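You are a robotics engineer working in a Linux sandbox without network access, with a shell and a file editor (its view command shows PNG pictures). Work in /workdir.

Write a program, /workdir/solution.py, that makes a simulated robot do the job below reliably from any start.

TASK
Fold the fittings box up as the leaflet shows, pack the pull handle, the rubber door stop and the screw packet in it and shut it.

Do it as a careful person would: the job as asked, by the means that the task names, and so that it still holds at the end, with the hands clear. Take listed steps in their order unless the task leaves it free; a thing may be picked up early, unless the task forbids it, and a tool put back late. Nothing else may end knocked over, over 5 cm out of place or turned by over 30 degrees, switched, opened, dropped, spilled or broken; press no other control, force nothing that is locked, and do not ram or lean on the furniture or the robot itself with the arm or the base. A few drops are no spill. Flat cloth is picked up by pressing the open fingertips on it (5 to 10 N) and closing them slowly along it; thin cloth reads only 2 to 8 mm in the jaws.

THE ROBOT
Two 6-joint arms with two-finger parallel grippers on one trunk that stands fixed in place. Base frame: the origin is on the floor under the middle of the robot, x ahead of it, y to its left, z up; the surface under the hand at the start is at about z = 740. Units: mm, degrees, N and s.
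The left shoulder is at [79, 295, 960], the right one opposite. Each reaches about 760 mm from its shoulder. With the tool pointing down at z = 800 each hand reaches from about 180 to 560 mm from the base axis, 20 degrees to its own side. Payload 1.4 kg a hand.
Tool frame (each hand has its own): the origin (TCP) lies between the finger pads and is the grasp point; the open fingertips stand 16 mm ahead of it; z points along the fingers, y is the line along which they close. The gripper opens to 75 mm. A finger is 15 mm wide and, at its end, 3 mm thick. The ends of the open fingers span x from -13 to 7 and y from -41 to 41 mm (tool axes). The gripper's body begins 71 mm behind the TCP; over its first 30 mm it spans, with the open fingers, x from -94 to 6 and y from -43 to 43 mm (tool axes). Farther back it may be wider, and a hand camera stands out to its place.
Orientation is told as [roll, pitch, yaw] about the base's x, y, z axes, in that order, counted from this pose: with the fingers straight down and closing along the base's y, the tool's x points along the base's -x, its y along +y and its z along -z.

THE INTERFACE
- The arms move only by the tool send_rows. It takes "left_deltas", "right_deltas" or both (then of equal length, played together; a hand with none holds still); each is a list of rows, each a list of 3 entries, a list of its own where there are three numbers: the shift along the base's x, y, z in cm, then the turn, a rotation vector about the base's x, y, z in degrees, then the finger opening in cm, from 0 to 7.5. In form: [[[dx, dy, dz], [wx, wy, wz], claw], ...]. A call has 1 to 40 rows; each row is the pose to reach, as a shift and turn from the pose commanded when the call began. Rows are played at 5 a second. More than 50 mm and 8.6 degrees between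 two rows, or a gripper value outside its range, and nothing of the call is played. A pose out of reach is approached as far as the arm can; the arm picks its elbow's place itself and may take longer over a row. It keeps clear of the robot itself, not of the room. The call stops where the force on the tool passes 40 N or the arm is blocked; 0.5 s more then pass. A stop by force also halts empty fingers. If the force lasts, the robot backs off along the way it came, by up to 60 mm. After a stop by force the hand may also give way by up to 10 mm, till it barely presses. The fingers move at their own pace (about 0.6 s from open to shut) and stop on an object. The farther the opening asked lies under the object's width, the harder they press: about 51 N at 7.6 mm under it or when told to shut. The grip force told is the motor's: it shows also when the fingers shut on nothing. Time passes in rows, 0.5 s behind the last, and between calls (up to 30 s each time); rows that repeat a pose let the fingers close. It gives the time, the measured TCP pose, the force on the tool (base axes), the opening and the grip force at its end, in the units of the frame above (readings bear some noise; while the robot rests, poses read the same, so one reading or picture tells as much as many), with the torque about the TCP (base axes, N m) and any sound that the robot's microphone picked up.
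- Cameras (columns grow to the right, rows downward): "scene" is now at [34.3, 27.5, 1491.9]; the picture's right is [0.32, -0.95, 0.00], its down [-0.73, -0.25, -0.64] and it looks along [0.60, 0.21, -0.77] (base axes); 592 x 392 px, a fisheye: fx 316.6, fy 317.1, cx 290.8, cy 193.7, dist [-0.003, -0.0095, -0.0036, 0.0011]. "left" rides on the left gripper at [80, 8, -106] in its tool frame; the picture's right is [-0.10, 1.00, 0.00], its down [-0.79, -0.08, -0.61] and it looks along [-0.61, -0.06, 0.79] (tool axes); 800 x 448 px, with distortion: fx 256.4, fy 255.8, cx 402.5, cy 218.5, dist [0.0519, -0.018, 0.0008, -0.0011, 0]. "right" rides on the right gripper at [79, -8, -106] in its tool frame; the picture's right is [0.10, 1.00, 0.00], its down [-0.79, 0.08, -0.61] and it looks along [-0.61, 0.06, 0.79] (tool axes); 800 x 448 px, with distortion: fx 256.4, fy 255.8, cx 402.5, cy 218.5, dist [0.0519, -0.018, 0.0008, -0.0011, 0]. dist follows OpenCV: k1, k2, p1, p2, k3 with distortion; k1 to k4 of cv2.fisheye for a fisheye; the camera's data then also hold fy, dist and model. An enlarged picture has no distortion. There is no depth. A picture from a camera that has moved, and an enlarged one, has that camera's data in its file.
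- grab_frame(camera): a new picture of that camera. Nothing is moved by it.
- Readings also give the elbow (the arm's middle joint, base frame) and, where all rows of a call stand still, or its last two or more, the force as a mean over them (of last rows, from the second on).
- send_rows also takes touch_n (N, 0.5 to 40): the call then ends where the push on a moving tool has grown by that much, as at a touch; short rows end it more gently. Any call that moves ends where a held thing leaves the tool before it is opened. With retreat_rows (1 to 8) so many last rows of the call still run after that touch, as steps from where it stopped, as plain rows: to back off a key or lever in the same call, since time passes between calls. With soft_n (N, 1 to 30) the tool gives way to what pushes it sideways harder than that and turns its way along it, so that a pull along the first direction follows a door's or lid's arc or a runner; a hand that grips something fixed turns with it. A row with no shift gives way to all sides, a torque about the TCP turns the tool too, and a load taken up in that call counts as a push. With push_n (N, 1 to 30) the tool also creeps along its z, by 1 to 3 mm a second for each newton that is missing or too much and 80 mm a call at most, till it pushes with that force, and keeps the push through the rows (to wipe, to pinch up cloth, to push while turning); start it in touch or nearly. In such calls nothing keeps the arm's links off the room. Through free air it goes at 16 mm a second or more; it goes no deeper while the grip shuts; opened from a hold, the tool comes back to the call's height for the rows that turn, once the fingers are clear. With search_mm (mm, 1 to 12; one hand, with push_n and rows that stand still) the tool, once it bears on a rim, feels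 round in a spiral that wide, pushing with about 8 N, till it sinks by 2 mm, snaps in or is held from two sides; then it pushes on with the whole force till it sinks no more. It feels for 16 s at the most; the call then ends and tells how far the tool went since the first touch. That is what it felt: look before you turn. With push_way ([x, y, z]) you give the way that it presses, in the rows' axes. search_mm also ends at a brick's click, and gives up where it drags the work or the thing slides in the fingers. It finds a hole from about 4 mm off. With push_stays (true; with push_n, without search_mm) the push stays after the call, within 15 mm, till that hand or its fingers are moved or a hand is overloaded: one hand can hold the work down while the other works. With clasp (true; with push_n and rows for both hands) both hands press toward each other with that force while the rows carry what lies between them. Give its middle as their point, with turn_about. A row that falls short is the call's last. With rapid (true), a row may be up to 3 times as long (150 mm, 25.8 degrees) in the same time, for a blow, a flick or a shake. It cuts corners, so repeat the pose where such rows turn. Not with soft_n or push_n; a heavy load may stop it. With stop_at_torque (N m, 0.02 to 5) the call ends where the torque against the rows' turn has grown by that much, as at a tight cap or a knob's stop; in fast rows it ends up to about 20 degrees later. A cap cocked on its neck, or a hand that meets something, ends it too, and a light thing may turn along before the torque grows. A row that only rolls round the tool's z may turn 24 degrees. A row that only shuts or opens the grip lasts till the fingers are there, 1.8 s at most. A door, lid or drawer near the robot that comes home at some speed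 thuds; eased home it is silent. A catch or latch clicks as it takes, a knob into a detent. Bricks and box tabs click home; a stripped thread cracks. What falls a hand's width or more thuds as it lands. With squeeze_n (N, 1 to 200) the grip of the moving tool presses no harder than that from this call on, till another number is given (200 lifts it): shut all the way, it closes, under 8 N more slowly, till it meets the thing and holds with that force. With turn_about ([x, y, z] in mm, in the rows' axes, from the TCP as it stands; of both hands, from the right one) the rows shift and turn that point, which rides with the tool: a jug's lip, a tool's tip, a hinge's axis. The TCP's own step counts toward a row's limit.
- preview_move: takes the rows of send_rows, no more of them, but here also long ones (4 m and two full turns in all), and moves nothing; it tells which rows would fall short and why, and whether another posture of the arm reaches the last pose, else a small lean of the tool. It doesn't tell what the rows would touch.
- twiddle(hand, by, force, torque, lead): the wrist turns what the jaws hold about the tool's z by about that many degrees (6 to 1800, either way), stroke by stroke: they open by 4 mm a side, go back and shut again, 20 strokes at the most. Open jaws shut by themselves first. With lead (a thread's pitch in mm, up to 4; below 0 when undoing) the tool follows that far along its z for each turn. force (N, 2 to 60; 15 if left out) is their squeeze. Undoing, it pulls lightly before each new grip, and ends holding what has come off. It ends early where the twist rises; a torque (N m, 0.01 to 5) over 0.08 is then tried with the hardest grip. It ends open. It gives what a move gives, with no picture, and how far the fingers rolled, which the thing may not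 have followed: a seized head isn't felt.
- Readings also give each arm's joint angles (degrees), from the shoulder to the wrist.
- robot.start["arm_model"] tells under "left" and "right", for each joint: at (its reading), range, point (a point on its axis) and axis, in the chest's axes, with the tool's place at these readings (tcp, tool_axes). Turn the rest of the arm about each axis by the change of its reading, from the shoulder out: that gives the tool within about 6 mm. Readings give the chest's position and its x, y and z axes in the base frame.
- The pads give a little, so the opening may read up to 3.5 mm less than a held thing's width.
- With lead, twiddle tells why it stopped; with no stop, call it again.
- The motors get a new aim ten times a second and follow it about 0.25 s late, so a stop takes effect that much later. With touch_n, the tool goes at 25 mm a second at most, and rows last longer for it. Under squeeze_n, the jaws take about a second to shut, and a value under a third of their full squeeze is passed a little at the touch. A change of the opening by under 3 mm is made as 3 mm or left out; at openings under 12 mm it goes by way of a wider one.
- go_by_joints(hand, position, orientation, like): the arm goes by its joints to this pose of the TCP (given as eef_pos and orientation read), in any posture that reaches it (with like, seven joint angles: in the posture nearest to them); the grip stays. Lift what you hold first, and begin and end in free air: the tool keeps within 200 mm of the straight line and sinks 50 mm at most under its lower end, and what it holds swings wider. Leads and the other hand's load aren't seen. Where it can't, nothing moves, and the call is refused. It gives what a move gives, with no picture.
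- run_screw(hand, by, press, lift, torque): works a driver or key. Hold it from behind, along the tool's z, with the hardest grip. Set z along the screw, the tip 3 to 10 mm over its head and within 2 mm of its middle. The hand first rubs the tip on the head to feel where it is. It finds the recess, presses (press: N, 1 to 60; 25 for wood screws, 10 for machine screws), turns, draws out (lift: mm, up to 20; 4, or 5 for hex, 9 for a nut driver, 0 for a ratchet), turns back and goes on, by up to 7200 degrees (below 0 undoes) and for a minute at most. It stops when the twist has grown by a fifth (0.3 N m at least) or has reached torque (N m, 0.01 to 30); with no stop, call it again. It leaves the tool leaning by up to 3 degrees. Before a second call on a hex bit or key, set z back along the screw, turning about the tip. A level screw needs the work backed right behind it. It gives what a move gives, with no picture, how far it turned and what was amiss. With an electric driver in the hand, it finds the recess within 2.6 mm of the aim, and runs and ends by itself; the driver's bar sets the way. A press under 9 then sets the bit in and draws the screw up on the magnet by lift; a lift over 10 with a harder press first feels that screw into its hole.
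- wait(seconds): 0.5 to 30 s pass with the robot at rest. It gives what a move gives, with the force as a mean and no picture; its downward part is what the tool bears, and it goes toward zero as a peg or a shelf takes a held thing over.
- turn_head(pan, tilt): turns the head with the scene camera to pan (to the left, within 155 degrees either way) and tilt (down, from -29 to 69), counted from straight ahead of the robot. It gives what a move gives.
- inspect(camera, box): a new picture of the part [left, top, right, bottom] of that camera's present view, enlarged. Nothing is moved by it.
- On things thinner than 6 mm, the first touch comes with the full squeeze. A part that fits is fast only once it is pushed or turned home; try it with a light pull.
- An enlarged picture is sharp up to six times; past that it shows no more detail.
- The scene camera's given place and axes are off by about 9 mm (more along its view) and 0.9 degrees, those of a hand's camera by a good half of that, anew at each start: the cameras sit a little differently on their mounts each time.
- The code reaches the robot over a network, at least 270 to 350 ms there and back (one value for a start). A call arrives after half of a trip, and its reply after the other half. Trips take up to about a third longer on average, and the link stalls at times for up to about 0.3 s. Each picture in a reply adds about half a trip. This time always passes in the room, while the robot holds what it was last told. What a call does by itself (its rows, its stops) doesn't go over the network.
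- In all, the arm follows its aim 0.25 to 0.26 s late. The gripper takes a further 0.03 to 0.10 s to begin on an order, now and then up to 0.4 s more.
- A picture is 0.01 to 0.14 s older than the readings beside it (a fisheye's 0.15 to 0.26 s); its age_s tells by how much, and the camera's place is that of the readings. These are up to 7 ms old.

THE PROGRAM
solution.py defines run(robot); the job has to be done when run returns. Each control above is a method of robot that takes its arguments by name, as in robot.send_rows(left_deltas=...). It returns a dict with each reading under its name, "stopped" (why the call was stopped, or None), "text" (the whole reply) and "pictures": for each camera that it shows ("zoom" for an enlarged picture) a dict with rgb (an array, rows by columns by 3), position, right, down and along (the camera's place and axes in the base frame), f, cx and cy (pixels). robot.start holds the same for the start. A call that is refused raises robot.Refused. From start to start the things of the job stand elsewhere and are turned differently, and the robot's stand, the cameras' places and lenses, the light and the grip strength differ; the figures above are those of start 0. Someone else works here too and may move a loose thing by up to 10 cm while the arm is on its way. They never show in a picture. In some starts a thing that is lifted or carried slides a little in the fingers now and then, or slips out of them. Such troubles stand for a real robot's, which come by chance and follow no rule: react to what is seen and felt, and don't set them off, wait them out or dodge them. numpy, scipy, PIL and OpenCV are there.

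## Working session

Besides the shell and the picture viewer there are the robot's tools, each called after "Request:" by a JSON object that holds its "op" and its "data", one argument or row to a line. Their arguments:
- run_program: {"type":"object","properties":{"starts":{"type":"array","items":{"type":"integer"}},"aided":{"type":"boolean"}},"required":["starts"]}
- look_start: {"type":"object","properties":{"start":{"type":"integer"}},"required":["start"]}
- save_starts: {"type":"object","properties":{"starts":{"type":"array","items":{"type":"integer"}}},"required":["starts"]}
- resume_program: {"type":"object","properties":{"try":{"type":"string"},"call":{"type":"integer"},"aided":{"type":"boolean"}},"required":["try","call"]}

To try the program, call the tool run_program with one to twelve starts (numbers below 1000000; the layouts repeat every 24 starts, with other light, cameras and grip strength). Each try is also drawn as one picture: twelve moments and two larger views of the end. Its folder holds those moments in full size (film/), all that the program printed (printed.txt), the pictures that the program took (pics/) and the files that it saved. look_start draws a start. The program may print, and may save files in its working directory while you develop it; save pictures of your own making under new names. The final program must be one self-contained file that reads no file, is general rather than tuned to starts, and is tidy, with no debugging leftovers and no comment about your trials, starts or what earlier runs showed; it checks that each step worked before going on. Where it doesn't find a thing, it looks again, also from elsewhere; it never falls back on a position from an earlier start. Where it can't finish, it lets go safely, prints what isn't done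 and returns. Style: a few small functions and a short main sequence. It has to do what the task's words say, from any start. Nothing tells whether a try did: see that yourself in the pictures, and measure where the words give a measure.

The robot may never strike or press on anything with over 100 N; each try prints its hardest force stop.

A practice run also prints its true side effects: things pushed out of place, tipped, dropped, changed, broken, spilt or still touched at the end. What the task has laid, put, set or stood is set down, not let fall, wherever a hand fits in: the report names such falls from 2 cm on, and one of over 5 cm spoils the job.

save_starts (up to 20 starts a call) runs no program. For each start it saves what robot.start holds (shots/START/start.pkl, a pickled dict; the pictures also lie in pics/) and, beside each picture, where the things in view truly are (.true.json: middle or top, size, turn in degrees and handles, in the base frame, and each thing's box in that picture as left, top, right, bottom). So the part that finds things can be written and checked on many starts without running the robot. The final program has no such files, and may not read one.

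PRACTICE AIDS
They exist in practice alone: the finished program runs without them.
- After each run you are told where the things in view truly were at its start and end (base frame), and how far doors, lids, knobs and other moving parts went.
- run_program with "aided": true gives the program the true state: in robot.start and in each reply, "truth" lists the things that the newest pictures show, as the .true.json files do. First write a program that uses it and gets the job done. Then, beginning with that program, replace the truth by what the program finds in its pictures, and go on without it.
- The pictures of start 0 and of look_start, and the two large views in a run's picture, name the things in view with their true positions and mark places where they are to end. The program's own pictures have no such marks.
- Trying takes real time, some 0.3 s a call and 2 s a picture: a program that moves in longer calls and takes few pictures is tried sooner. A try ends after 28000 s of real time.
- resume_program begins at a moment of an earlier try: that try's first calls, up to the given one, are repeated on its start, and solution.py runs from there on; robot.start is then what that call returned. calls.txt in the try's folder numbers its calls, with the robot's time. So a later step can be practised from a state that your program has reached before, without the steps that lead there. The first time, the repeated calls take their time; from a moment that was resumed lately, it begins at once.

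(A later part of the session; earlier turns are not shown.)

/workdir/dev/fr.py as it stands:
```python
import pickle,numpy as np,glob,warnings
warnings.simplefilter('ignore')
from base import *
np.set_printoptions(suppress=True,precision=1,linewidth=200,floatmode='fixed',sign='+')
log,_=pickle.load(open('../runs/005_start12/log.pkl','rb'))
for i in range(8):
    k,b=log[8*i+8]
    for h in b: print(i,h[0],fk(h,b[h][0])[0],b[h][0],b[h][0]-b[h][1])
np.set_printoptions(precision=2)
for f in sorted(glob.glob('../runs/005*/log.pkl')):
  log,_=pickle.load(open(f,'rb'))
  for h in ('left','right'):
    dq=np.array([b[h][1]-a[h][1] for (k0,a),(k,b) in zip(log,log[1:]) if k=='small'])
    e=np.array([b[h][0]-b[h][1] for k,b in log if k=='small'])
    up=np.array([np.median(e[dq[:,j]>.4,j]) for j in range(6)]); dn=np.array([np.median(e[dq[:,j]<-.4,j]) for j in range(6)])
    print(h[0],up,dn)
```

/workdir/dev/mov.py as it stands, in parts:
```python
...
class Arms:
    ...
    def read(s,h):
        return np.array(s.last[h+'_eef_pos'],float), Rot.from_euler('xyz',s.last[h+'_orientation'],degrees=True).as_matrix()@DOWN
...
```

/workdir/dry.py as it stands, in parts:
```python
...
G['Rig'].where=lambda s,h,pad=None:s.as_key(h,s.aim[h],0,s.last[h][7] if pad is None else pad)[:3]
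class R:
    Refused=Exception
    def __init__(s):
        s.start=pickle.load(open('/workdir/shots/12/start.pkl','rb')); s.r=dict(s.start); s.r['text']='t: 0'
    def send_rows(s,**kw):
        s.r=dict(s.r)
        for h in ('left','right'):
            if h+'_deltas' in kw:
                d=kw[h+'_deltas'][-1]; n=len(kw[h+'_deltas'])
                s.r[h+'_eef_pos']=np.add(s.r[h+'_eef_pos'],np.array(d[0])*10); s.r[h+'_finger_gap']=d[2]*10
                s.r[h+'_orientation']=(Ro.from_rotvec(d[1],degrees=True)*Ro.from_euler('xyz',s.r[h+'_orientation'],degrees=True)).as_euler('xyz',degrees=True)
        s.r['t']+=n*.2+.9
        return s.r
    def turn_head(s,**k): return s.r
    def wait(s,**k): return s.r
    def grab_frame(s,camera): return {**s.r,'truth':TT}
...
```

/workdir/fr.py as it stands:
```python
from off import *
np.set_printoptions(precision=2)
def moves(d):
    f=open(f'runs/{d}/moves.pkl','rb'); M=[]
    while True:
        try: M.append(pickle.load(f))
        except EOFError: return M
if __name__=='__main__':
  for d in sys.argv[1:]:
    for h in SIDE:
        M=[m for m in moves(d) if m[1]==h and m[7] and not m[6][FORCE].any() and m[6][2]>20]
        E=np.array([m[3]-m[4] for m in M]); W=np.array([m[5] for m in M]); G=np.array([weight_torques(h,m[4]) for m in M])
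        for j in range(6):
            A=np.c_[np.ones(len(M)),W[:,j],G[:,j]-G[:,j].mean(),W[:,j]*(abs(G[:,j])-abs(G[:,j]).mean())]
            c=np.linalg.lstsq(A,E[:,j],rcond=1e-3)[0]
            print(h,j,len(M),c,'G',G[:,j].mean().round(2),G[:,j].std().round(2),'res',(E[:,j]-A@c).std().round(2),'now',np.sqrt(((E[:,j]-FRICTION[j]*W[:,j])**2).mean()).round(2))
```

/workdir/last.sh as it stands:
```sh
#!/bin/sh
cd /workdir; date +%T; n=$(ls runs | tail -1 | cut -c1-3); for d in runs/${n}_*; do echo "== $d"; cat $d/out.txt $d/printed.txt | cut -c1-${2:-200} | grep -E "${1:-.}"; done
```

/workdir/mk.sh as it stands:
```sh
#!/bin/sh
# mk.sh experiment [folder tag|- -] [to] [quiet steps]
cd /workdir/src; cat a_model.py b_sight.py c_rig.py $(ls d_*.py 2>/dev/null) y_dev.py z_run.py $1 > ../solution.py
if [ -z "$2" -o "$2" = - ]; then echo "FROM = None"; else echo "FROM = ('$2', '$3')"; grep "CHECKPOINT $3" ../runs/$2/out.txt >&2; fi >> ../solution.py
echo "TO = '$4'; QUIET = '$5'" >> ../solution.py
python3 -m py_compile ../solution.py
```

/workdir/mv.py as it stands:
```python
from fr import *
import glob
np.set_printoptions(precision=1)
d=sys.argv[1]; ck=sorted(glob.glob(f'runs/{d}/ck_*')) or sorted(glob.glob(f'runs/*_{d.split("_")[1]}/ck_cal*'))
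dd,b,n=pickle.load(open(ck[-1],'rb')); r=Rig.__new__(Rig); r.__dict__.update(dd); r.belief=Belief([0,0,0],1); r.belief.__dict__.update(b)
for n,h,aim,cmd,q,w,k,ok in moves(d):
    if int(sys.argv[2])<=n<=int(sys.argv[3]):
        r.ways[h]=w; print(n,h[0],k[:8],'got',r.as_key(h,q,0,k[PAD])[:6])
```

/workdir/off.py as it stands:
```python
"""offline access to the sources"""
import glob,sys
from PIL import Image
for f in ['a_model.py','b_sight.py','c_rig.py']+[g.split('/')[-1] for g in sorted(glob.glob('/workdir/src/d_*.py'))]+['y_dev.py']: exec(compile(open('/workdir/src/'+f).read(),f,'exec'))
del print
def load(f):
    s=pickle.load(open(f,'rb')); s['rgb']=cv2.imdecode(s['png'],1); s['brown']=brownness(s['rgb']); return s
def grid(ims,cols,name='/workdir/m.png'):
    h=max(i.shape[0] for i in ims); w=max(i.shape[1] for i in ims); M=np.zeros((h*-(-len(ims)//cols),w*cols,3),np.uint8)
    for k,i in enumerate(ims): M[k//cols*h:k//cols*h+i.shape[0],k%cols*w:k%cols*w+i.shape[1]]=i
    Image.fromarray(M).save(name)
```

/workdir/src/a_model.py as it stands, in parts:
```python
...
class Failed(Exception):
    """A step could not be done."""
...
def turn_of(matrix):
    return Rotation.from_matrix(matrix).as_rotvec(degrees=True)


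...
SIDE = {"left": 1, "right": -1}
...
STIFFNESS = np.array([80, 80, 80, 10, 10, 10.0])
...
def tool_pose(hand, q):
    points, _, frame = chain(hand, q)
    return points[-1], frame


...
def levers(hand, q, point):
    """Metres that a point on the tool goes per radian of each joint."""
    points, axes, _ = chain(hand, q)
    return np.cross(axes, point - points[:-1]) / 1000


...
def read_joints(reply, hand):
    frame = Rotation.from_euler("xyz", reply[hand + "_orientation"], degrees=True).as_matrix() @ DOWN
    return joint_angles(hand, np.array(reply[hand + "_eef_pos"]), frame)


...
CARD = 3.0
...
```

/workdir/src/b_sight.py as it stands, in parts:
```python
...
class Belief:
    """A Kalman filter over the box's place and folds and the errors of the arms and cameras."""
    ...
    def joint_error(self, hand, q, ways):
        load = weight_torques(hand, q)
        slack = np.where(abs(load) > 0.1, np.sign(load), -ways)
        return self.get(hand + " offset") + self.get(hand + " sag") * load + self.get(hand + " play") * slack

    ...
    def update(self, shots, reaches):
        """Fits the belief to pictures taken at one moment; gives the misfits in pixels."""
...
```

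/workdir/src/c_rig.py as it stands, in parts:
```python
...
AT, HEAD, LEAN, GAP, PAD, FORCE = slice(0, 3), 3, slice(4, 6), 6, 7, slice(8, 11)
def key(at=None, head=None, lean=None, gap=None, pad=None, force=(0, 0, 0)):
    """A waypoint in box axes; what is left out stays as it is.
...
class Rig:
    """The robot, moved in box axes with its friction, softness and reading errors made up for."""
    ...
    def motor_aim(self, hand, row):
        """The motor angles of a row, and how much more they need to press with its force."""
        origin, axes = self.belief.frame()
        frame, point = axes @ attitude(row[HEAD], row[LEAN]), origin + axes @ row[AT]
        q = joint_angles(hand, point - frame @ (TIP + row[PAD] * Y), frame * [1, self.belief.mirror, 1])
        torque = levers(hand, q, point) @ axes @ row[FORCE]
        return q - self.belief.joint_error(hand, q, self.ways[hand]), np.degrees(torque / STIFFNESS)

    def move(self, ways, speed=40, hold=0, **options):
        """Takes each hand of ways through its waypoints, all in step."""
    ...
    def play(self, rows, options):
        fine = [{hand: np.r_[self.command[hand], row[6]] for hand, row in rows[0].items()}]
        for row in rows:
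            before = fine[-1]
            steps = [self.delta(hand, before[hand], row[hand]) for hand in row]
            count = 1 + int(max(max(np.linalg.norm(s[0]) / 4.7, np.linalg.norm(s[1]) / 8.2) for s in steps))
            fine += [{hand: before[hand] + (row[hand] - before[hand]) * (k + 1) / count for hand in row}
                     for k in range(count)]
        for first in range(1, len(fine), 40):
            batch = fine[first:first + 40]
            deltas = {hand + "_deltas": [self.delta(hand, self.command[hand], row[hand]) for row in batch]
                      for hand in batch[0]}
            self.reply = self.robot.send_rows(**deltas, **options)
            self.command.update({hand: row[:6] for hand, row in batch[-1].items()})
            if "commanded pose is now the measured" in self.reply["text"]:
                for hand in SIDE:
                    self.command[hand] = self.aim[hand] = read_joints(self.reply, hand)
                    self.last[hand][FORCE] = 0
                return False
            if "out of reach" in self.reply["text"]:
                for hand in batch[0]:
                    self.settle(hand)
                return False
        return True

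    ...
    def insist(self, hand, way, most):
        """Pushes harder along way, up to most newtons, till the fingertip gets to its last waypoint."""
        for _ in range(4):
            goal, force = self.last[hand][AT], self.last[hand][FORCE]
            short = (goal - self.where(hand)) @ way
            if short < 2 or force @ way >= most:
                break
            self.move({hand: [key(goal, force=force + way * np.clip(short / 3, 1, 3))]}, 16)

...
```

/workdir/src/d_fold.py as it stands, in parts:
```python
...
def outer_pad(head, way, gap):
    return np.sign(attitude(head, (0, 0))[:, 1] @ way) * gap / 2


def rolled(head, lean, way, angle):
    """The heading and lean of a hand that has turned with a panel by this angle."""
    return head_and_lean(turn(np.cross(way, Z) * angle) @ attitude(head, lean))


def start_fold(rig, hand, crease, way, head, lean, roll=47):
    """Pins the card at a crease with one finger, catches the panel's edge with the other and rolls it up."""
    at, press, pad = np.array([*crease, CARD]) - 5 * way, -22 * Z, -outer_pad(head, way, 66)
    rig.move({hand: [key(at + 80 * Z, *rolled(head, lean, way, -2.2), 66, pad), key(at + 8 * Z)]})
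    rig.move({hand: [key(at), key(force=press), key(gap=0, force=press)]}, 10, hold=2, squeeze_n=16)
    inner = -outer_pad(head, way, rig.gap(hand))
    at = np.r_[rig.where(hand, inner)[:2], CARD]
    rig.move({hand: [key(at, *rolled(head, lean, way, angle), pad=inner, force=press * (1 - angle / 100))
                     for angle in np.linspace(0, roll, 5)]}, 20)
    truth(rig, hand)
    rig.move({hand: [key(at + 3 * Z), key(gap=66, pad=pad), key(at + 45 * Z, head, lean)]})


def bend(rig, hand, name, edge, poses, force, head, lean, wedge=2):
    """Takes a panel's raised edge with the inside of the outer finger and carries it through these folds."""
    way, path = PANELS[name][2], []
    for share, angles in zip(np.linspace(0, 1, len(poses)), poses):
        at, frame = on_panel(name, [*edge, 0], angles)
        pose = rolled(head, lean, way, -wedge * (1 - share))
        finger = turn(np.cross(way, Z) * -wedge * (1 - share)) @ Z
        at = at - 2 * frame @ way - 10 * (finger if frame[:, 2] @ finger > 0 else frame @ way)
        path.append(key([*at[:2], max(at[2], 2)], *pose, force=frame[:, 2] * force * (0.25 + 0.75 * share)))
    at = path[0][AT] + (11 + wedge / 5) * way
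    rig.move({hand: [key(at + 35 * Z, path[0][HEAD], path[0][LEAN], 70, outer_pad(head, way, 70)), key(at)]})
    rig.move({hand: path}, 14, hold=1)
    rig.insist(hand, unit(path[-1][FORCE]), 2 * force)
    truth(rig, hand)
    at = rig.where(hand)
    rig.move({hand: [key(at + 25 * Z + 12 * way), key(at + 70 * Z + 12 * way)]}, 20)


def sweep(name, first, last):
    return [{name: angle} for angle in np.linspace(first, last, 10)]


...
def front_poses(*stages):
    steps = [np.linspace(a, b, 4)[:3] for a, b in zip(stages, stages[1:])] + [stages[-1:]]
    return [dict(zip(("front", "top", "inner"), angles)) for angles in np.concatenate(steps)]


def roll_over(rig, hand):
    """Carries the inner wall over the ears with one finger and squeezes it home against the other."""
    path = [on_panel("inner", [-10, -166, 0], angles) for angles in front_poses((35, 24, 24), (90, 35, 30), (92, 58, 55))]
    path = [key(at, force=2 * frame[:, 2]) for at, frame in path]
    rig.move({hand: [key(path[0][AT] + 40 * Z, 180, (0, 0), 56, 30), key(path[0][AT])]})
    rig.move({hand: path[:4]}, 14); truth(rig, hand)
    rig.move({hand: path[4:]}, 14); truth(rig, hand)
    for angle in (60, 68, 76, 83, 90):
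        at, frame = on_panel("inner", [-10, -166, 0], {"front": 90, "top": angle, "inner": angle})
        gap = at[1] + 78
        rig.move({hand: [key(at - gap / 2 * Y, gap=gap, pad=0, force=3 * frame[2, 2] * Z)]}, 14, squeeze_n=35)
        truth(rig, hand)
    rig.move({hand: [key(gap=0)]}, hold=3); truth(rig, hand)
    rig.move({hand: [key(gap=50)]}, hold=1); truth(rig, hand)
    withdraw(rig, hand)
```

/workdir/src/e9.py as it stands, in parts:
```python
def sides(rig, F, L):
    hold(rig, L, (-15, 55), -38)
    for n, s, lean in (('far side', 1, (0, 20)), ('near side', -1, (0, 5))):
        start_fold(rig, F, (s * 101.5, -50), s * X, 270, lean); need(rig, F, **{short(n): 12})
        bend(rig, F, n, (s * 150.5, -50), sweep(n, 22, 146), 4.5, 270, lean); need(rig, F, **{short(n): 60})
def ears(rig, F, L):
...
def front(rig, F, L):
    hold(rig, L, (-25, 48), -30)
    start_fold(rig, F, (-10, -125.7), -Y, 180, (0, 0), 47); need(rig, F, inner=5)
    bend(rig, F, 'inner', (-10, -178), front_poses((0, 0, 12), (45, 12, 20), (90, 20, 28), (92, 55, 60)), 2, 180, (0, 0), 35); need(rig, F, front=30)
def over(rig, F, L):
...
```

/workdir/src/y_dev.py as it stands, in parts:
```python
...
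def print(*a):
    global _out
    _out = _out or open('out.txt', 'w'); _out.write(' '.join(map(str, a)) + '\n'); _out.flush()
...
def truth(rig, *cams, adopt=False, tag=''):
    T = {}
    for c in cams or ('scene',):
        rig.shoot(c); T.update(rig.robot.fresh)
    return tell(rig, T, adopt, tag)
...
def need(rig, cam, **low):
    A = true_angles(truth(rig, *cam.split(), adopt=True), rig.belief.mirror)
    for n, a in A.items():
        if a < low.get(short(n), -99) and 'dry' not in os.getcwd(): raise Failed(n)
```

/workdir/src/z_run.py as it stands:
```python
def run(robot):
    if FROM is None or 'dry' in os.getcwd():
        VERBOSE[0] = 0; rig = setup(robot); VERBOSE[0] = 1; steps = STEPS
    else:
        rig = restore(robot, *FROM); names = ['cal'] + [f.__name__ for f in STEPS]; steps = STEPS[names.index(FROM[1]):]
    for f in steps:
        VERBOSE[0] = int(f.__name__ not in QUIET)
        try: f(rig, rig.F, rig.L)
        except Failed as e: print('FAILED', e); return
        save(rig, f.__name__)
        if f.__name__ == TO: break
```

```bash
cd /workdir; python3 mv.py 024_start18 29 33; python3 - <<'E'
from off import *
for d,n in (('024',32),('023',32)):
    s=load(f'runs/{d}_start18/shots/{n:03d}.pkl'); print(s['gaps'])
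grid([load(f'runs/{d}_start18/shots/032.pkl')['rgb'] for d in ('024','023')],2)
E
```

```text
29 l [ 96.5 -50.   11.  269.6  -2.1  20.   66.   33. ] got [ 95.7 -48.6  10.4 269.8  -2.1  19.9]
30 l [ 96.5 -50.    3.  269.6  -2.1  20.    0.   33. ] got [ 97.3 -49.5  -0.3 270.6  -2.   19.6]
31 l [105.3 -49.4   3.  278.8  44.9  22.3   0.   25. ] got [ 87.1 -49.9 -14.  279.7  41.   22.4]
33 l [105.3 -49.4  48.  270.    0.   20.   66.   33. ] got [105.4 -48.7  48.8 270.1  -0.   19.7]
{'left': 7.3, 'right': 0.0}
{'left': 40.1, 'right': 0.0}
```

View /workdir/m.png

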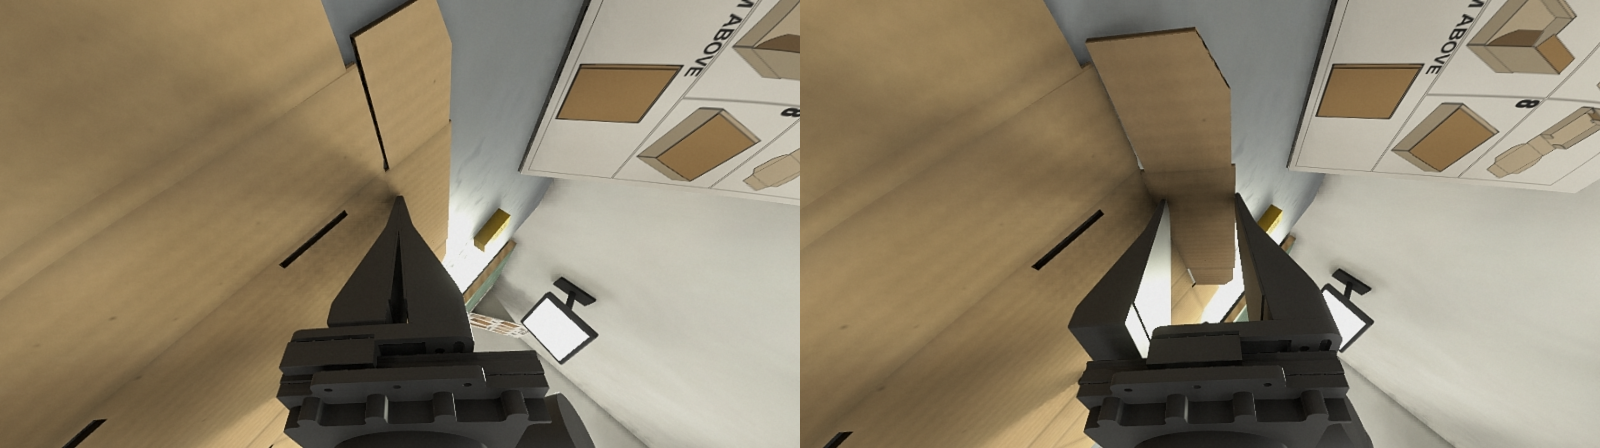

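```bash
cd /workdir; python3 - <<'E'
s=open('src/d_fold.py').read()
a=s.index('def start_fold'); b=s.index('def bend')
s=s[:a]+'''def start_fold(rig, hand, edge, way, depth, head, lean):
    """Catches a flat panel's edge with one finger, pins the card behind its crease with the other and rolls it up."""
    edge, gap, press = np.array([*edge, 0.0]), depth + 8, -22 * Z
    outer = outer_pad(head, way, gap)
    for tilt in (-1.5, -0.3, -2.7, -1.5):
        rig.move({hand: [key(edge + 8 * way + 70 * Z, *rolled(head, lean, way, -4.5), gap, outer), key(edge + 8 * way + 8 * Z)]})
        rig.move({hand: [key(edge + 8 * way, force=-2 * Z), key(edge, force=-2 * Z - 2 * way)]}, 10)
        at = edge - gap * way + CARD * Z
        rig.move({hand: [key(at, *rolled(head, lean, way, tilt), pad=-outer, force=press), key(gap=0, force=press)]},
                 12, hold=2, squeeze_n=17)
        rig.move({hand: [key(at + 6 * way, *rolled(head, lean, way, angle), pad=-outer * (1 - 12 / gap), force=press * (1 - angle / 100))
                         for angle in np.linspace(0, 47, 5)]}, 20)
        caught = rig.gap(hand) > depth / 2
        truth(rig, hand, tag=f'{tilt} gap {rig.gap(hand)}')
        rig.move({hand: [key(at + 6 * way + 3 * Z), key(gap=gap + 8, pad=-outer), key(at + 45 * Z, head, lean)]})
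        if caught:
            return
    raise Failed("a panel's edge could not be lifted")


'''+s[b:]
open('src/d_fold.py','w').write(s)
s=open('src/e9.py').read()
s=s.replace("start_fold(rig, F, (s * 101.5, -50), s * X, 270, lean)","start_fold(rig, F, (s * 150.5, -50), s * X, 49, 270, lean)").replace("start_fold(rig, F, (-10, -125.7), -Y, 180, (0, 0), 47)","start_fold(rig, F, (-10, -178), -Y, 52, 180, (0, 0))")
open('src/e9.py','w').write(s)
s=open('dry.py').read()
s=s.replace("class R:","G['Rig'].gap=lambda s,h:max(s.reply[h+'_finger_gap'],0) or 40\nclass R:")
open('dry.py','w').write(s)
E
./mk.sh e9.py 018_start18 cal x; python3 dry.py
```

```text
CHECKPOINT cal 21
CLIP 38 right [ 44.5  26.3 138.   19.5  -9.2 -45.5]
CHECKPOINT sides 47
CHECKPOINT ears 74
CHECKPOINT front 88
CHECKPOINT over 110
CHECKPOINT cal 26
```

Request:
{"op": "resume_program", "data": {
  "try": "018_start18",
  "call": 26,
  "aided": true
}}

```text
start 18: the program ran to its end; ended at 121 s after 31 calls; force stops 0; side effects: fit box is still touched; picture: runs/025_start18/film.png
truly, at the start (base frame, mm): fittings box middle [418.0, 125.0, 741.0], turned 176.0 degrees; pull handle middle [531.0, 391.0, 750.0], turned -100.0 degrees; fittings box inside top [417.0, 123.0, 743.0], turned 176.0 degrees; rubber door stop middle [724.0, 457.0, 750.0], turned -167.0 degrees; screw packet middle [626.0, -102.0, 750.0], turned 10.0 degrees; fittings box right lid wing middle [288.0, -67.0, 741.0], turned to 0.0 degrees (shut 90.0, open 0.0); fittings box right back ear middle [285.0, 33.0, 741.0], turned to 0.0 degrees (shut 90.0, open 0.0); fittings box lid middle [404.0, -72.0, 741.0], turned to 0.0 degrees (shut 90.0, open 0.0); fittings box back wall middle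 [410.0, 24.0, 741.0], turned to -0.0 degrees (shut 90.0, open 0.0); fittings box right side middle [292.0, 133.0, 741.0], turned to 0.0 degrees (shut 90.0, open 0.0); fittings box lid flap middle [397.0, -163.0, 741.0], turned to 0.0 degrees (shut 90.0, open 0.0); hanger screw middle [420.0, 553.0, 762.0], turned 0.0 degrees; hanger screw middle [420.0, 578.0, 762.0], turned 0.0 degrees; hanger screw middle [420.0, 603.0, 762.0], turned 0.0 degrees; screw block middle [420.0, 590.0, 750.0], turned -90.0 degrees; hanger screw middle [420.0, 628.0, 762.0], turned 0.0 degrees
truly, at the end (base frame, mm): fittings box middle [383.0, 97.0, 741.0], turned 179.0 degrees; pull handle middle [531.0, 391.0, 750.0], turned -100.0 degrees; fittings box inside top [383.0, 95.0, 743.0], turned 179.0 degrees; rubber door stop middle [724.0, 457.0, 750.0], turned -167.0 degrees; screw packet middle [626.0, -102.0, 750.0], turned 10.0 degrees; fittings box back wall middle [381.0, -5.0, 742.0], turned to 0.0 degrees (shut 90.0, open 0.0); fittings box right front ear middle [259.0, 201.0, 746.0], turned to 0.0 degrees (shut 90.0, open 0.0); fittings box right side middle [257.0, 99.0, 746.0], turned to 11.1 degrees (shut 90.0, open 0.0); fittings box right back ear middle [255.0, -2.0, 746.0], turned to 0.0 degrees (shut 90.0, open 0.0); fittings box left back ear middle [487.0, -6.0, 765.0], turned to -1.2 degrees (shut 90.0, open 0.0); fittings box lid middle [379.0, -101.0, 742.0], turned to -0.0 degrees (shut 90.0, open 0.0); fittings box left side middle [489.0, 95.0, 766.0], turned to 79.7 degrees (shut 90.0, open 0.0); fittings box front wall middle [384.0, 198.0, 742.0], turned to 0.0 degrees (shut 90.0, open 0.0); fittings box wall top middle [385.0, 226.0, 742.0], turned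 to -0.0 degrees (shut 90.0, open 0.0); fittings box right lid wing middle [263.0, -102.0, 742.0], turned to 0.0 degrees (shut 90.0, open 0.0); fittings box inner wall middle [385.0, 253.0, 742.0], turned to -0.0 degrees (shut 90.0, open 0.0)
truly, parts that move: fittings box right lid wing turns from 90 (shut) to 0 (open) degrees: 0 at the start, 0 to 0 on the way, 0 at the end; fittings box right back ear turns from 90 (shut) to 0 (open) degrees: 0 at the start, 0 to 0 on the way, 0 at the end; fittings box lid turns from 90 (shut) to 0 (open) degrees: 0 at the start, 0 to 0 on the way, -0 at the end; fittings box back wall turns from 90 (shut) to 0 (open) degrees: -0 at the start, -0 to -0 on the way, 0 at the end; fittings box right side turns from 90 (shut) to 0 (open) degrees: 0 at the start, 0 to 11.1 on the way, 11.1 at the end; fittings box lid flap turns from 90 (shut) to 0 (open) degrees: 0 at the start, 0 to 0 on the way, 0 at the end; fittings box inner wall turns from 90 (shut) to 0 (open) degrees: -0 at the start, -0 to -0 on the way, -0 at the end; fittings box wall top turns from 90 (shut) to 0 (open) degrees: -0 at the start, -0 to -0 on the way, -0 at the end
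```

```bash
cd /workdir; ./last.sh
```

```text
10:31:26
== runs/025_start18
27 r at=-15 55 13 o=180 0 -38 d=-1 0 0 f=0 0 0 F=-1 0 -2 g=0
28 r at=-15 55 3 o=180 0 -38 d=-7 5 -7 f=0 0 -22 F=1 -1 -26 g=0
29 l at=158 -50 8 o=269 -4 20 d=-3 1 -3 f=0 0 0 F=1 1 -1 g=57
30 l at=150 -50 0 o=269 -4 20 d=4 2 5 f=-2 0 -2 F=-9 -1 -1 g=57
31 l at=94 -50 3 o=270 -1 20 d=4 0 -1 f=0 0 -22 F=-3 -1 -18 g=51
32 l at=100 -50 3 o=279 45 22 d=-17 0 -19 f=0 0 -12 F=-2 0 -9 g=0
   T 33 -1.5 gap 0.0 [383.  96.  -1.] tilt 0 fs=3
34 l at=94 -50 48 o=270 0 20 d=0 -1 0 f=0 0 0 F=6 1 0 g=65
35 l at=158 -50 8 o=269 -4 20 d=-2 -2 -2 f=0 0 0 F=0 0 -1 g=56
36 l at=150 -50 0 o=269 -4 20 d=5 -2 5 f=-2 0 -2 F=-9 0 -1 g=56
37 l at=94 -50 3 o=270 0 20 d=5 -3 -1 f=0 0 -22 F=-3 0 -17 g=48
38 l at=100 -50 3 o=279 45 22 d=-3 -1 -3 f=0 0 -12 F=-2 1 -13 g=44
   T 39 -0.3 gap 43.5 [383.  96.  -1.] tilt 0 fs=50
40 l at=94 -50 48 o=270 0 20 d=0 0 0 f=0 0 0 F=7 2 -1 g=65
   T 41  [383.  96.  -1.] tilt 0 fs=24
42 l at=157 -50 8 o=270 -2 20 d=-3 -1 -2 f=0 0 0 F=0 -1 -1 g=70
43 l at=72 -50 23 o=270 0 20 d=7 -3 2 f=-3 0 -4 F=-7 1 -1 g=71
44 l at=72 -50 23 o=270 0 20 d=5 -1 0 f=-4 0 -5 F=-3 0 -6 g=71
45 l at=72 -50 23 o=270 0 20 d=5 -1 -1 f=-4 0 -6 F=-2 1 -6 g=71
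46 l at=72 -50 23 o=270 0 20 d=4 -1 0 f=-5 0 -7 F=-5 2 -1 g=71
47 l at=72 -50 23 o=270 0 20 d=3 -1 0 f=-5 0 -8 F=-11 -2 -4 g=71
   T 48  [383.  96.  -1.] tilt 0 fs=138 ffe=-7 fbe=-7
49 l at=87 -51 93 o=270 0 20 d=2 -1 1 f=0 0 0 F=0 0 2 g=70
   T 50  [382.  96.  -1.] tilt 0 fs=80 ffe=-1 fbe=-1
51 l at=-158 -50 8 o=270 4 5 d=-1 0 0 f=0 0 0 F=-1 1 -3 g=58
52 l at=-150 -50 0 o=270 4 5 d=-1 2 0 f=2 0 -2 F=5 2 -1 g=59
CLIP 53 left [-43.9  23.9 140.7  16.6   7.9  47.2]
53 l at=-94 -50 3 o=270 1 5 d=-3 5 -2 f=0 0 -22 F=4 -1 -22 g=58
54 l at=-100 -50 3 o=268 -47 6 d=9 0 -10 f=0 0 -12 F=3 2 -11 g=26
   T 55 -1.5 gap 26.2 [383.  97.  -1.] tilt 0 fs=80 fbe=-1 ns=11
56 l at=-94 -50 48 o=270 0 5 d=-1 0 -1 f=0 0 0 F=-3 -1 0 g=65
   T 57  [383.  97.  -1.] tilt 0 fs=80 fbe=-1 ns=11
FAILED near side
```

```bash
cd /workdir; python3 - <<'E'
s=open('src/d_fold.py').read()
a=s.index('    edge, gap, press = '); b=s.index('        if caught:')
s=s[:a]+'''    at, gap, press = np.array([*edge, CARD]) - (depth + 7) * way, depth + 15, -23 * Z - 4 * way
    pad = -outer_pad(head, way, gap)
    for tilt in (-2, -1, -3, -2, 0):
        rig.move({hand: [key(at + 70 * Z, *rolled(head, lean, way, tilt), gap, pad), key(at + 10 * Z)]})
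        rig.move({hand: [key(at), key(force=press), key(gap=0, force=press)]}, 10, hold=3, squeeze_n=19); g0 = rig.gap(hand)
        rig.move({hand: [key(at + 4 * way, *rolled(head, lean, way, angle), pad=pad * depth / gap, force=press)
                         for angle in np.linspace(0, 47, 5)]}, 28, hold=1)
        caught = rig.gap(hand) > depth - 14
        truth(rig, hand, tag=f'{tilt} gap {g0} {rig.gap(hand)}')
        rig.move({hand: [key(at + 4 * way + 3 * Z), key(gap=gap, pad=pad), key(at + 45 * Z, head, lean)]})
'''+s[b:]
open('src/d_fold.py','w').write(s)
s=open('src/e9.py').read()
s=s.replace("sweep(n, 22, 146), 4.5","sweep(n, 22, 142), 6")
open('src/e9.py','w').write(s)
s=open('src/c_rig.py').read()
s=s.replace("if short < 2 or","if short < 3 or")
open('src/c_rig.py','w').write(s)
E
./mk.sh e9.py 018_start18 cal x sides; python3 dry.py
```

```text
CHECKPOINT cal 21
CHECKPOINT sides 45
CHECKPOINT ears 72
CLOSE 77 22
CHECKPOINT front 85
CHECKPOINT over 107
CHECKPOINT cal 26
```

Request:
{"op": "resume_program", "data": {
  "try": "018_start18",
  "call": 26,
  "aided": true
}}

```text
start 18: the program ran to its end; ended at 82 s after 13 calls; force stops 0; side effects: fit box is still touched; picture: runs/026_start18/film.png
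truly, at the start (base frame, mm): fittings box middle [418.0, 125.0, 741.0], turned 176.0 degrees; pull handle middle [531.0, 391.0, 750.0], turned -100.0 degrees; fittings box inside top [417.0, 123.0, 743.0], turned 176.0 degrees; rubber door stop middle [724.0, 457.0, 750.0], turned -167.0 degrees; screw packet middle [626.0, -102.0, 750.0], turned 10.0 degrees; fittings box right lid wing middle [288.0, -67.0, 741.0], turned to 0.0 degrees (shut 90.0, open 0.0); fittings box right back ear middle [285.0, 33.0, 741.0], turned to 0.0 degrees (shut 90.0, open 0.0); fittings box lid middle [404.0, -72.0, 741.0], turned to 0.0 degrees (shut 90.0, open 0.0); fittings box back wall middle [410.0, 24.0, 741.0], turned to -0.0 degrees (shut 90.0, open 0.0); fittings box right side middle [292.0, 133.0, 741.0], turned to 0.0 degrees (shut 90.0, open 0.0); fittings box lid flap middle [397.0, -163.0, 741.0], turned to 0.0 degrees (shut 90.0, open 0.0); hanger screw middle [420.0, 553.0, 762.0], turned 0.0 degrees; hanger screw middle [420.0, 578.0, 762.0], turned 0.0 degrees; hanger screw middle [420.0, 603.0, 762.0], turned 0.0 degrees; screw block middle [420.0, 590.0, 750.0], turned -90.0 degrees; hanger screw middle [420.0, 628.0, 762.0], turned 0.0 degrees
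truly, at the end (base frame, mm): fittings box middle [295.0, 58.0, 741.0], turned -158.0 degrees; pull handle middle [531.0, 391.0, 750.0], turned -100.0 degrees; fittings box inside top [296.0, 56.0, 743.0], turned -158.0 degrees; rubber door stop middle [724.0, 457.0, 750.0], turned -167.0 degrees; screw packet middle [626.0, -102.0, 750.0], turned 10.0 degrees; fittings box back wall middle [333.0, -36.0, 741.0], turned to 0.0 degrees (shut 90.0, open 0.0); fittings box left front ear middle [373.0, 199.0, 750.0], turned to -0.0 degrees (shut 90.0, open 0.0); fittings box left side middle [411.0, 104.0, 750.0], turned to 20.2 degrees (shut 90.0, open 0.0); fittings box left back ear middle [448.0, 11.0, 750.0], turned to 0.0 degrees (shut 90.0, open 0.0); fittings box front wall middle [258.0, 152.0, 742.0], turned to 0.0 degrees (shut 90.0, open 0.0); fittings box lid middle [369.0, -125.0, 741.0], turned to -0.0 degrees (shut 90.0, open 0.0); fittings box wall top middle [247.0, 178.0, 742.0], turned to -0.0 degrees (shut 90.0, open 0.0); fittings box left lid wing middle [477.0, -85.0, 742.0], turned to 0.0 degrees (shut 90.0, open 0.0); fittings box inner wall middle [237.0, 203.0, 742.0], turned to 0.0 degrees (shut 90.0, open 0.0); fittings box right back ear middle [216.0, -82.0, 742.0], turned to 0.6 degrees (shut 90.0, open 0.0); fittings box right side middle [178.0, 11.0, 741.0], turned to -0.0 degrees (shut 90.0, open 0.0)
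truly, parts that move: fittings box right lid wing turns from 90 (shut) to 0 (open) degrees: 0 at the start, 0 to 0 on the way, 0 at the end; fittings box right back ear turns from 90 (shut) to 0 (open) degrees: 0 at the start, 0 to 0.6 on the way, 0.6 at the end; fittings box lid turns from 90 (shut) to 0 (open) degrees: 0 at the start, 0 to 0 on the way, -0 at the end; fittings box back wall turns from 90 (shut) to 0 (open) degrees: -0 at the start, -0 to -0 on the way, 0 at the end; fittings box right side turns from 90 (shut) to 0 (open) degrees: 0 at the start, 0 to 0 on the way, -0 at the end; fittings box lid flap turns from 90 (shut) to 0 (open) degrees: 0 at the start, 0 to 0 on the way, 0 at the end; fittings box inner wall turns from 90 (shut) to 0 (open) degrees: -0 at the start, -0 to -0 on the way, 0 at the end; fittings box wall top turns from 90 (shut) to 0 (open) degrees: -0 at the start, -0 to -0 on the way, -0 at the end
```

```bash
cd /workdir; ./last.sh
```

```text
10:35:08
== runs/026_start18
NOTE 31 ['stopped in row 13 (left hand): the arm was blocked; the commanded pose is now the measured one']
   T 32 -2 gap 50.2 38.4 [381.  97.  -1.] tilt 0 fs=20
   T 34  [383.  96.  -2.] tilt 0 fs=20
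   T 37  [296.  59.  21.] tilt 0 fs=18
   T 39  [295.  58.  22.] tilt 0 fs=20
FAILED far side
```

```bash
cd /workdir; python3 - <<'E'
from fr import *
import glob
R=[]
for d in glob.glob('runs/02[3-6]*'):
    for n,h,aim,cmd,q,w,k,ok in moves(d[5:]):
        a,b=tool_pose(h,cmd),tool_pose(h,q); R.append((round(np.linalg.norm(a[0]-b[0])),round(np.linalg.norm(turn_of(a[1]@b[1].T))),d,n,(cmd-q).round().tolist()))
print(*sorted(R)[-4:],sep='\n'); print(*sorted(R,key=lambda r:r[1])[-2:],sep='\n')
dd,b,n=pickle.load(open('runs/018_start18/ck_cal.pkl','rb')); r=Rig.__new__(Rig); r.__dict__.update(dd); r.belief=Belief([0,0,0],1); r.belief.__dict__.update(b)
for f in (-23*Z-4*X,-23*Z,-18*Z):
  for a in (0,12,24,35,47):
    q,p=r.motor_aim('left',key((98,-50,3),*rolled(270,(0,20),X,a),0,24,f)); A,B=tool_pose('left',q),tool_pose('left',q+p); print(a,np.linalg.norm(A[0]-B[0]).round(),np.linalg.norm(turn_of(A[1]@B[1].T)).round(),end=' | ')
  print()
E
grep -h "blocked" runs/*/out.txt | cut -c1-200 | head
```

```text
(119, 20, 'runs/026_start18', 28, [-1.0, 8.0, 4.0, 5.0, 13.0, -4.0])
(122, 21, 'runs/023_start18', 28, [-1.0, 8.0, 4.0, 5.0, 14.0, -3.0])
(122, 21, 'runs/024_start18', 28, [-1.0, 8.0, 4.0, 5.0, 14.0, -4.0])
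(122, 21, 'runs/025_start18', 28, [-1.0, 8.0, 4.0, 5.0, 14.0, -3.0])
(122, 21, 'runs/025_start18', 28, [-1.0, 8.0, 4.0, 5.0, 14.0, -3.0])
(122, 21, 'runs/023_start18', 28, [-1.0, 8.0, 4.0, 5.0, 14.0, -3.0])
0 106.0 17.0 | 12 138.0 24.0 | 24 171.0 31.0 | 35 197.0 37.0 | 47 215.0 41.0 | 
0 81.0 9.0 | 12 106.0 17.0 | 24 138.0 24.0 | 35 164.0 30.0 | 47 185.0 35.0 | 
0 63.0 7.0 | 12 84.0 13.0 | 24 109.0 19.0 | 35 130.0 23.0 | 47 146.0 27.0 | 
NOTE 28 ['stopped in row 2 (left hand): the arm was blocked (arm near the other arm); the commanded pose is now the measured one']
NOTE 34 ['stopped in row 5 (left hand): the arm was blocked (arm near the other arm); the commanded pose is now the measured one']
NOTE 31 ['stopped in row 13 (left hand): the arm was blocked; the commanded pose is now the measured one']
```

```bash
cd /workdir; python3 - <<'E'
s=open('src/c_rig.py').read()
s=s.replace('''        torque = levers(hand, q, point) @ axes @ row[FORCE]
        return q - self.belief.joint_error(hand, q, self.ways[hand]), np.degrees(torque / STIFFNESS)''','''        lever = levers(hand, q, point)
        press = lever @ axes @ row[FORCE] / STIFFNESS
        press /= max(1, np.linalg.norm(press @ lever) / 0.128)
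        return q - self.belief.joint_error(hand, q, self.ways[hand]), np.degrees(press)''')
s=s.replace('''                for hand in SIDE:
                    self.command[hand] = self.aim[hand] = read_joints(self.reply, hand)
                    self.last[hand][FORCE] = 0
''','''                pinning = {hand: [self.last[hand].copy()] for hand in SIDE
                           if hand not in batch[0] and self.last[hand][FORCE].any()}
                for hand in SIDE:
                    self.command[hand] = self.aim[hand] = read_joints(self.reply, hand)
                    self.last[hand][FORCE] = 0
                if pinning:
                    self.move(pinning, 12)
''')
open('src/c_rig.py','w').write(s)
s=open('src/d_fold.py').read()
s=s.replace("pad=pad * depth / gap, force=press)","pad=pad * depth / gap, force=press + (Z + 0.4 * way) * angle / 5)")
open('src/d_fold.py','w').write(s)
E
./mk.sh e9.py 018_start18 cal x sides
```

```text
CHECKPOINT cal 26
```

Request:
{"op": "resume_program", "data": {
  "try": "018_start18",
  "call": 26,
  "aided": true
}}

```text
start 18: the program ran to its end; ended at 226 s after 70 calls; force stops 0; side effects: fit box is still touched; picture: runs/027_start18/film.png
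truly, at the start (base frame, mm): fittings box middle [418.0, 125.0, 741.0], turned 176.0 degrees; pull handle middle [531.0, 391.0, 750.0], turned -100.0 degrees; fittings box inside top [417.0, 123.0, 743.0], turned 176.0 degrees; rubber door stop middle [724.0, 457.0, 750.0], turned -167.0 degrees; screw packet middle [626.0, -102.0, 750.0], turned 10.0 degrees; fittings box right lid wing middle [288.0, -67.0, 741.0], turned to 0.0 degrees (shut 90.0, open 0.0); fittings box right back ear middle [285.0, 33.0, 741.0], turned to 0.0 degrees (shut 90.0, open 0.0); fittings box lid middle [404.0, -72.0, 741.0], turned to 0.0 degrees (shut 90.0, open 0.0); fittings box back wall middle [410.0, 24.0, 741.0], turned to -0.0 degrees (shut 90.0, open 0.0); fittings box right side middle [292.0, 133.0, 741.0], turned to 0.0 degrees (shut 90.0, open 0.0); fittings box lid flap middle [397.0, -163.0, 741.0], turned to 0.0 degrees (shut 90.0, open 0.0); hanger screw middle [420.0, 553.0, 762.0], turned 0.0 degrees; hanger screw middle [420.0, 578.0, 762.0], turned 0.0 degrees; hanger screw middle [420.0, 603.0, 762.0], turned 0.0 degrees; screw block middle [420.0, 590.0, 750.0], turned -90.0 degrees; hanger screw middle [420.0, 628.0, 762.0], turned 0.0 degrees
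truly, at the end (base frame, mm): fittings box middle [383.0, 96.0, 741.0], turned 178.0 degrees; pull handle middle [531.0, 391.0, 750.0], turned -100.0 degrees; fittings box inside top [383.0, 95.0, 743.0], turned 178.0 degrees; rubber door stop middle [724.0, 457.0, 750.0], turned -167.0 degrees; screw packet middle [626.0, -102.0, 750.0], turned 10.0 degrees; fittings box back wall middle [381.0, -5.0, 742.0], turned to 0.0 degrees (shut 90.0, open 0.0); fittings box inner wall middle [387.0, 252.0, 750.0], turned to 3.4 degrees (shut 90.0, open 0.0); fittings box wall top middle [387.0, 225.0, 742.0], turned to 12.7 degrees (shut 90.0, open 0.0); fittings box right back ear middle [293.0, 20.0, 775.0], turned to 77.2 degrees (shut 90.0, open 0.0); fittings box front wall middle [386.0, 198.0, 741.0], turned to -0.0 degrees (shut 90.0, open 0.0); fittings box right side middle [271.0, 99.0, 764.0], turned to 63.4 degrees (shut 90.0, open 0.0); fittings box left back ear middle [462.0, 17.0, 772.0], turned to 80.4 degrees (shut 90.0, open 0.0); fittings box right front ear middle [298.0, 179.0, 776.0], turned to 76.6 degrees (shut 90.0, open 0.0); fittings box left front ear middle [466.0, 177.0, 772.0], turned to 71.7 degrees (shut 90.0, open 0.0); fittings box lid middle [378.0, -101.0, 742.0], turned to -0.0 degrees (shut 90.0, open 0.0); fittings box left side middle [490.0, 94.0, 765.0], turned to 76.5 degrees (shut 90.0, open 0.0)
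truly, parts that move: fittings box right lid wing turns from 90 (shut) to 0 (open) degrees: 0 at the start, 0 to 0 on the way, 0 at the end; fittings box right back ear turns from 90 (shut) to 0 (open) degrees: 0 at the start, -6.3 to 145 on the way, 77.2 at the end; fittings box lid turns from 90 (shut) to 0 (open) degrees: 0 at the start, 0 to 0 on the way, -0 at the end; fittings box back wall turns from 90 (shut) to 0 (open) degrees: -0 at the start, -0 to -0 on the way, 0 at the end; fittings box right side turns from 90 (shut) to 0 (open) degrees: 0 at the start, 0 to 137.9 on the way, 63.4 at the end; fittings box lid flap turns from 90 (shut) to 0 (open) degrees: 0 at the start, 0 to 0 on the way, 0 at the end; fittings box inner wall turns from 90 (shut) to 0 (open) degrees: -0 at the start, -0 to 18.5 on the way, 3.4 at the end; fittings box wall top turns from 90 (shut) to 0 (open) degrees: -0 at the start, -0 to 34.7 on the way, 12.7 at the end
```

```bash
cd /workdir; ./last.sh
```

```text
10:39:13
== runs/027_start18
   T 32 -2 gap 50.0 40.3 [383.  96.  -2.] tilt 0 fs=50
   T 34  [383.  96.  -1.] tilt 0 fs=24
   T 38  [383.  96.  -1.] tilt 0 fs=136 ffe=-4 fbe=-4
   T 40  [383.  96.  -1.] tilt 0 fs=76 ffe=-1 fbe=-1
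   T 44 -2 gap 55.2 15.8 [383.  96.  -1.] tilt 0 fs=76 fbe=-1 ns=5
   T 49 -1 gap 54.0 44.1 [383.  96.  -1.] tilt 0 fs=76 fbe=-1 ns=54
   T 51  [383.  96.  -1.] tilt 0 fs=76 fbe=-1 ns=25
   T 54  [383.  96.  -1.] tilt 0 fs=76 ffe=-1 fbe=-1 ns=138 nfe=-6 nbe=-6
   T 56  [383.  96.  -1.] tilt 0 fs=76 ffe=-1 fbe=-1 ns=73
CHECKPOINT sides 56
57 l at=-136 -102 19 o=110 5 10 d=-2 0 -2 f=0 0 0 F=0 -1 -2 g=0
58 l at=-85 -42 34 o=110 5 10 d=-4 -2 -1 f=-1 0 0 F=-4 0 1 g=0
   T 59  [383.  96.  -1.] tilt 0 fs=76 fbe=-1 ns=64 nfe=144
60 l at=-99 -112 90 o=110 5 10 d=-1 1 0 f=0 0 0 F=0 -1 2 g=0
   T 61  [383.  96.  -1.] tilt 0 fs=76 fbe=-1 ns=64 nfe=77
62 l at=135 -102 20 o=110 5 10 d=-4 -1 -1 f=0 0 0 F=1 0 -2 g=0
63 l at=83 -42 33 o=110 5 10 d=7 -2 1 f=1 0 0 F=4 2 -1 g=0
   T 64  [383.  97.  -1.] tilt 0 fs=70 ffe=152 fbe=-1 ns=64 nfe=77
65 l at=97 -112 90 o=110 5 10 d=1 1 2 f=0 0 0 F=-1 0 2 g=0
   T 66  [383.  97.  -1.] tilt 0 fs=70 ffe=81 fbe=-1 ns=64 nfe=77
67 l at=0 -120 110 o=180 0 30 d=-1 0 0 f=0 0 0 F=-4 1 1 g=0
68 r at=0 140 110 o=180 0 -20 d=1 -1 1 f=0 0 0 F=6 -1 0 g=0
69 l at=-15 -10 13 o=180 0 28 d=-1 0 0 f=0 0 0 F=1 0 -2 g=0
70 l at=-15 -10 3 o=180 0 28 d=0 -6 -4 f=0 0 -12 F=4 -1 -19 g=0
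71 r at=-138 102 13 o=235 12 -15 d=-1 1 1 f=0 0 0 F=-2 -1 -3 g=0
72 r at=-90 42 36 o=235 12 -15 d=0 -1 -1 f=-1 0 0 F=0 -3 -1 g=0
   T 73  [383.  96.  -1.] tilt 0 fs=69 ffe=78 fbe=-1 ns=64 nfe=77 nbe=145
74 r at=-103 112 90 o=235 12 -15 d=0 -1 1 f=0 0 0 F=-1 -1 3 g=0
   T 75  [383.  96.  -1.] tilt 0 fs=69 ffe=78 fbe=-1 ns=63 nfe=77 nbe=77
76 r at=137 102 16 o=235 12 -15 d=-2 -1 -1 f=0 0 0 F=1 1 -2 g=0
77 r at=87 42 35 o=235 12 -15 d=4 2 0 f=1 0 0 F=5 -5 -2 g=0
   T 78  [383.  96.  -1.] tilt 0 fs=69 ffe=78 fbe=150 ns=63 nfe=77 nbe=77
79 r at=101 112 90 o=235 12 -15 d=-1 0 2 f=0 0 0 F=1 0 3 g=0
   T 80  [383.  96.  -1.] tilt 0 fs=69 ffe=78 fbe=80 ns=63 nfe=77 nbe=77
81 r at=0 140 110 o=180 0 -20 d=-2 1 0 f=0 0 0 F=-6 1 0 g=0
82 l at=0 -180 110 o=180 0 0 d=0 1 -2 f=0 0 0 F=2 -2 1 g=0
   T 83  [383.  96.  -1.] tilt 0 fs=70 ffe=74 fbe=80 ns=63 nfe=77
CHECKPOINT ears 83
84 r at=-25 48 13 o=180 0 -30 d=-3 -1 0 f=0 0 0 F=0 0 -1 g=0
85 r at=-25 48 3 o=180 0 -30 d=-9 3 -5 f=0 0 -22 F=1 0 -26 g=0
86 l at=-10 -119 13 o=180 0 2 d=-1 0 -2 f=0 0 0 F=0 0 -2 g=67
87 l at=-10 -119 3 o=180 0 2 d=-4 2 -6 f=0 4 -23 F=0 1 -25 g=59
CLOSE 88 21
88 l at=-10 -123 3 o=180 0 -47 d=-11 20 -16 f=0 0 -14 F=5 -1 -12 g=6
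   T 89 -2 gap 59.4 6.1 [383.  96.  -2.] tilt 0 fs=78 ffe=80 fbe=80 ns=63 nfe=77
90 l at=-10 -119 48 o=180 0 0 d=0 0 -2 f=0 0 0 F=-4 -1 2 g=67
91 l at=-10 -119 13 o=180 0 1 d=-1 1 0 f=0 0 0 F=0 -1 -3 g=67
92 l at=-10 -119 3 o=180 0 1 d=-5 4 -6 f=0 4 -23 F=1 2 -25 g=63
CLOSE 93 21
93 l at=-10 -123 3 o=180 0 -47 d=-6 -3 -2 f=0 0 -14 F=4 4 -15 g=46
   T 94 -1 gap 62.6 46.0 [383.  96.  -2.] tilt 0 top=34 inner=18 fs=76 ffe=72 fbe=80 ns=63 nfe=77
95 l at=-10 -119 48 o=180 0 0 d=0 0 0 f=0 0 0 F=-4 -2 0 g=67
   T 96  [383.  96.  -2.] tilt 0 top=13 inner=3 fs=76 ffe=72 fbe=80 ns=63 nfe=77 nbe=77
FAILED inner
```

```bash
cd /workdir; python3 - <<'E'
s=open('src/d_fold.py').read()
s=s.replace("def start_fold(rig, hand, edge, way, depth, head, lean):","def start_fold(rig, hand, edge, way, depth, head, lean, roll=47):").replace("np.linspace(0, 47, 5)","np.linspace(0, roll, 5)")
s=s.replace("[-10, -166, 0]","[-20, -166, 0]")
open('src/d_fold.py','w').write(s)
s=open('src/e9.py').read()
s=s.replace("start_fold(rig, F, (-10, -178), -Y, 52, 180, (0, 0)); need(rig, F, inner=5)","start_fold(rig, F, (-25, -178), -Y, 50, 180, (0, 0), 38); need(rig, F)").replace("(-10, -178), front_poses((0, 0, 12)","(-20, -178), front_poses((0, 5, 5)")
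open('src/e9.py','w').write(s)
E
./mk.sh e9.py 027_start18 ears x
```

```text
CHECKPOINT ears 83
```

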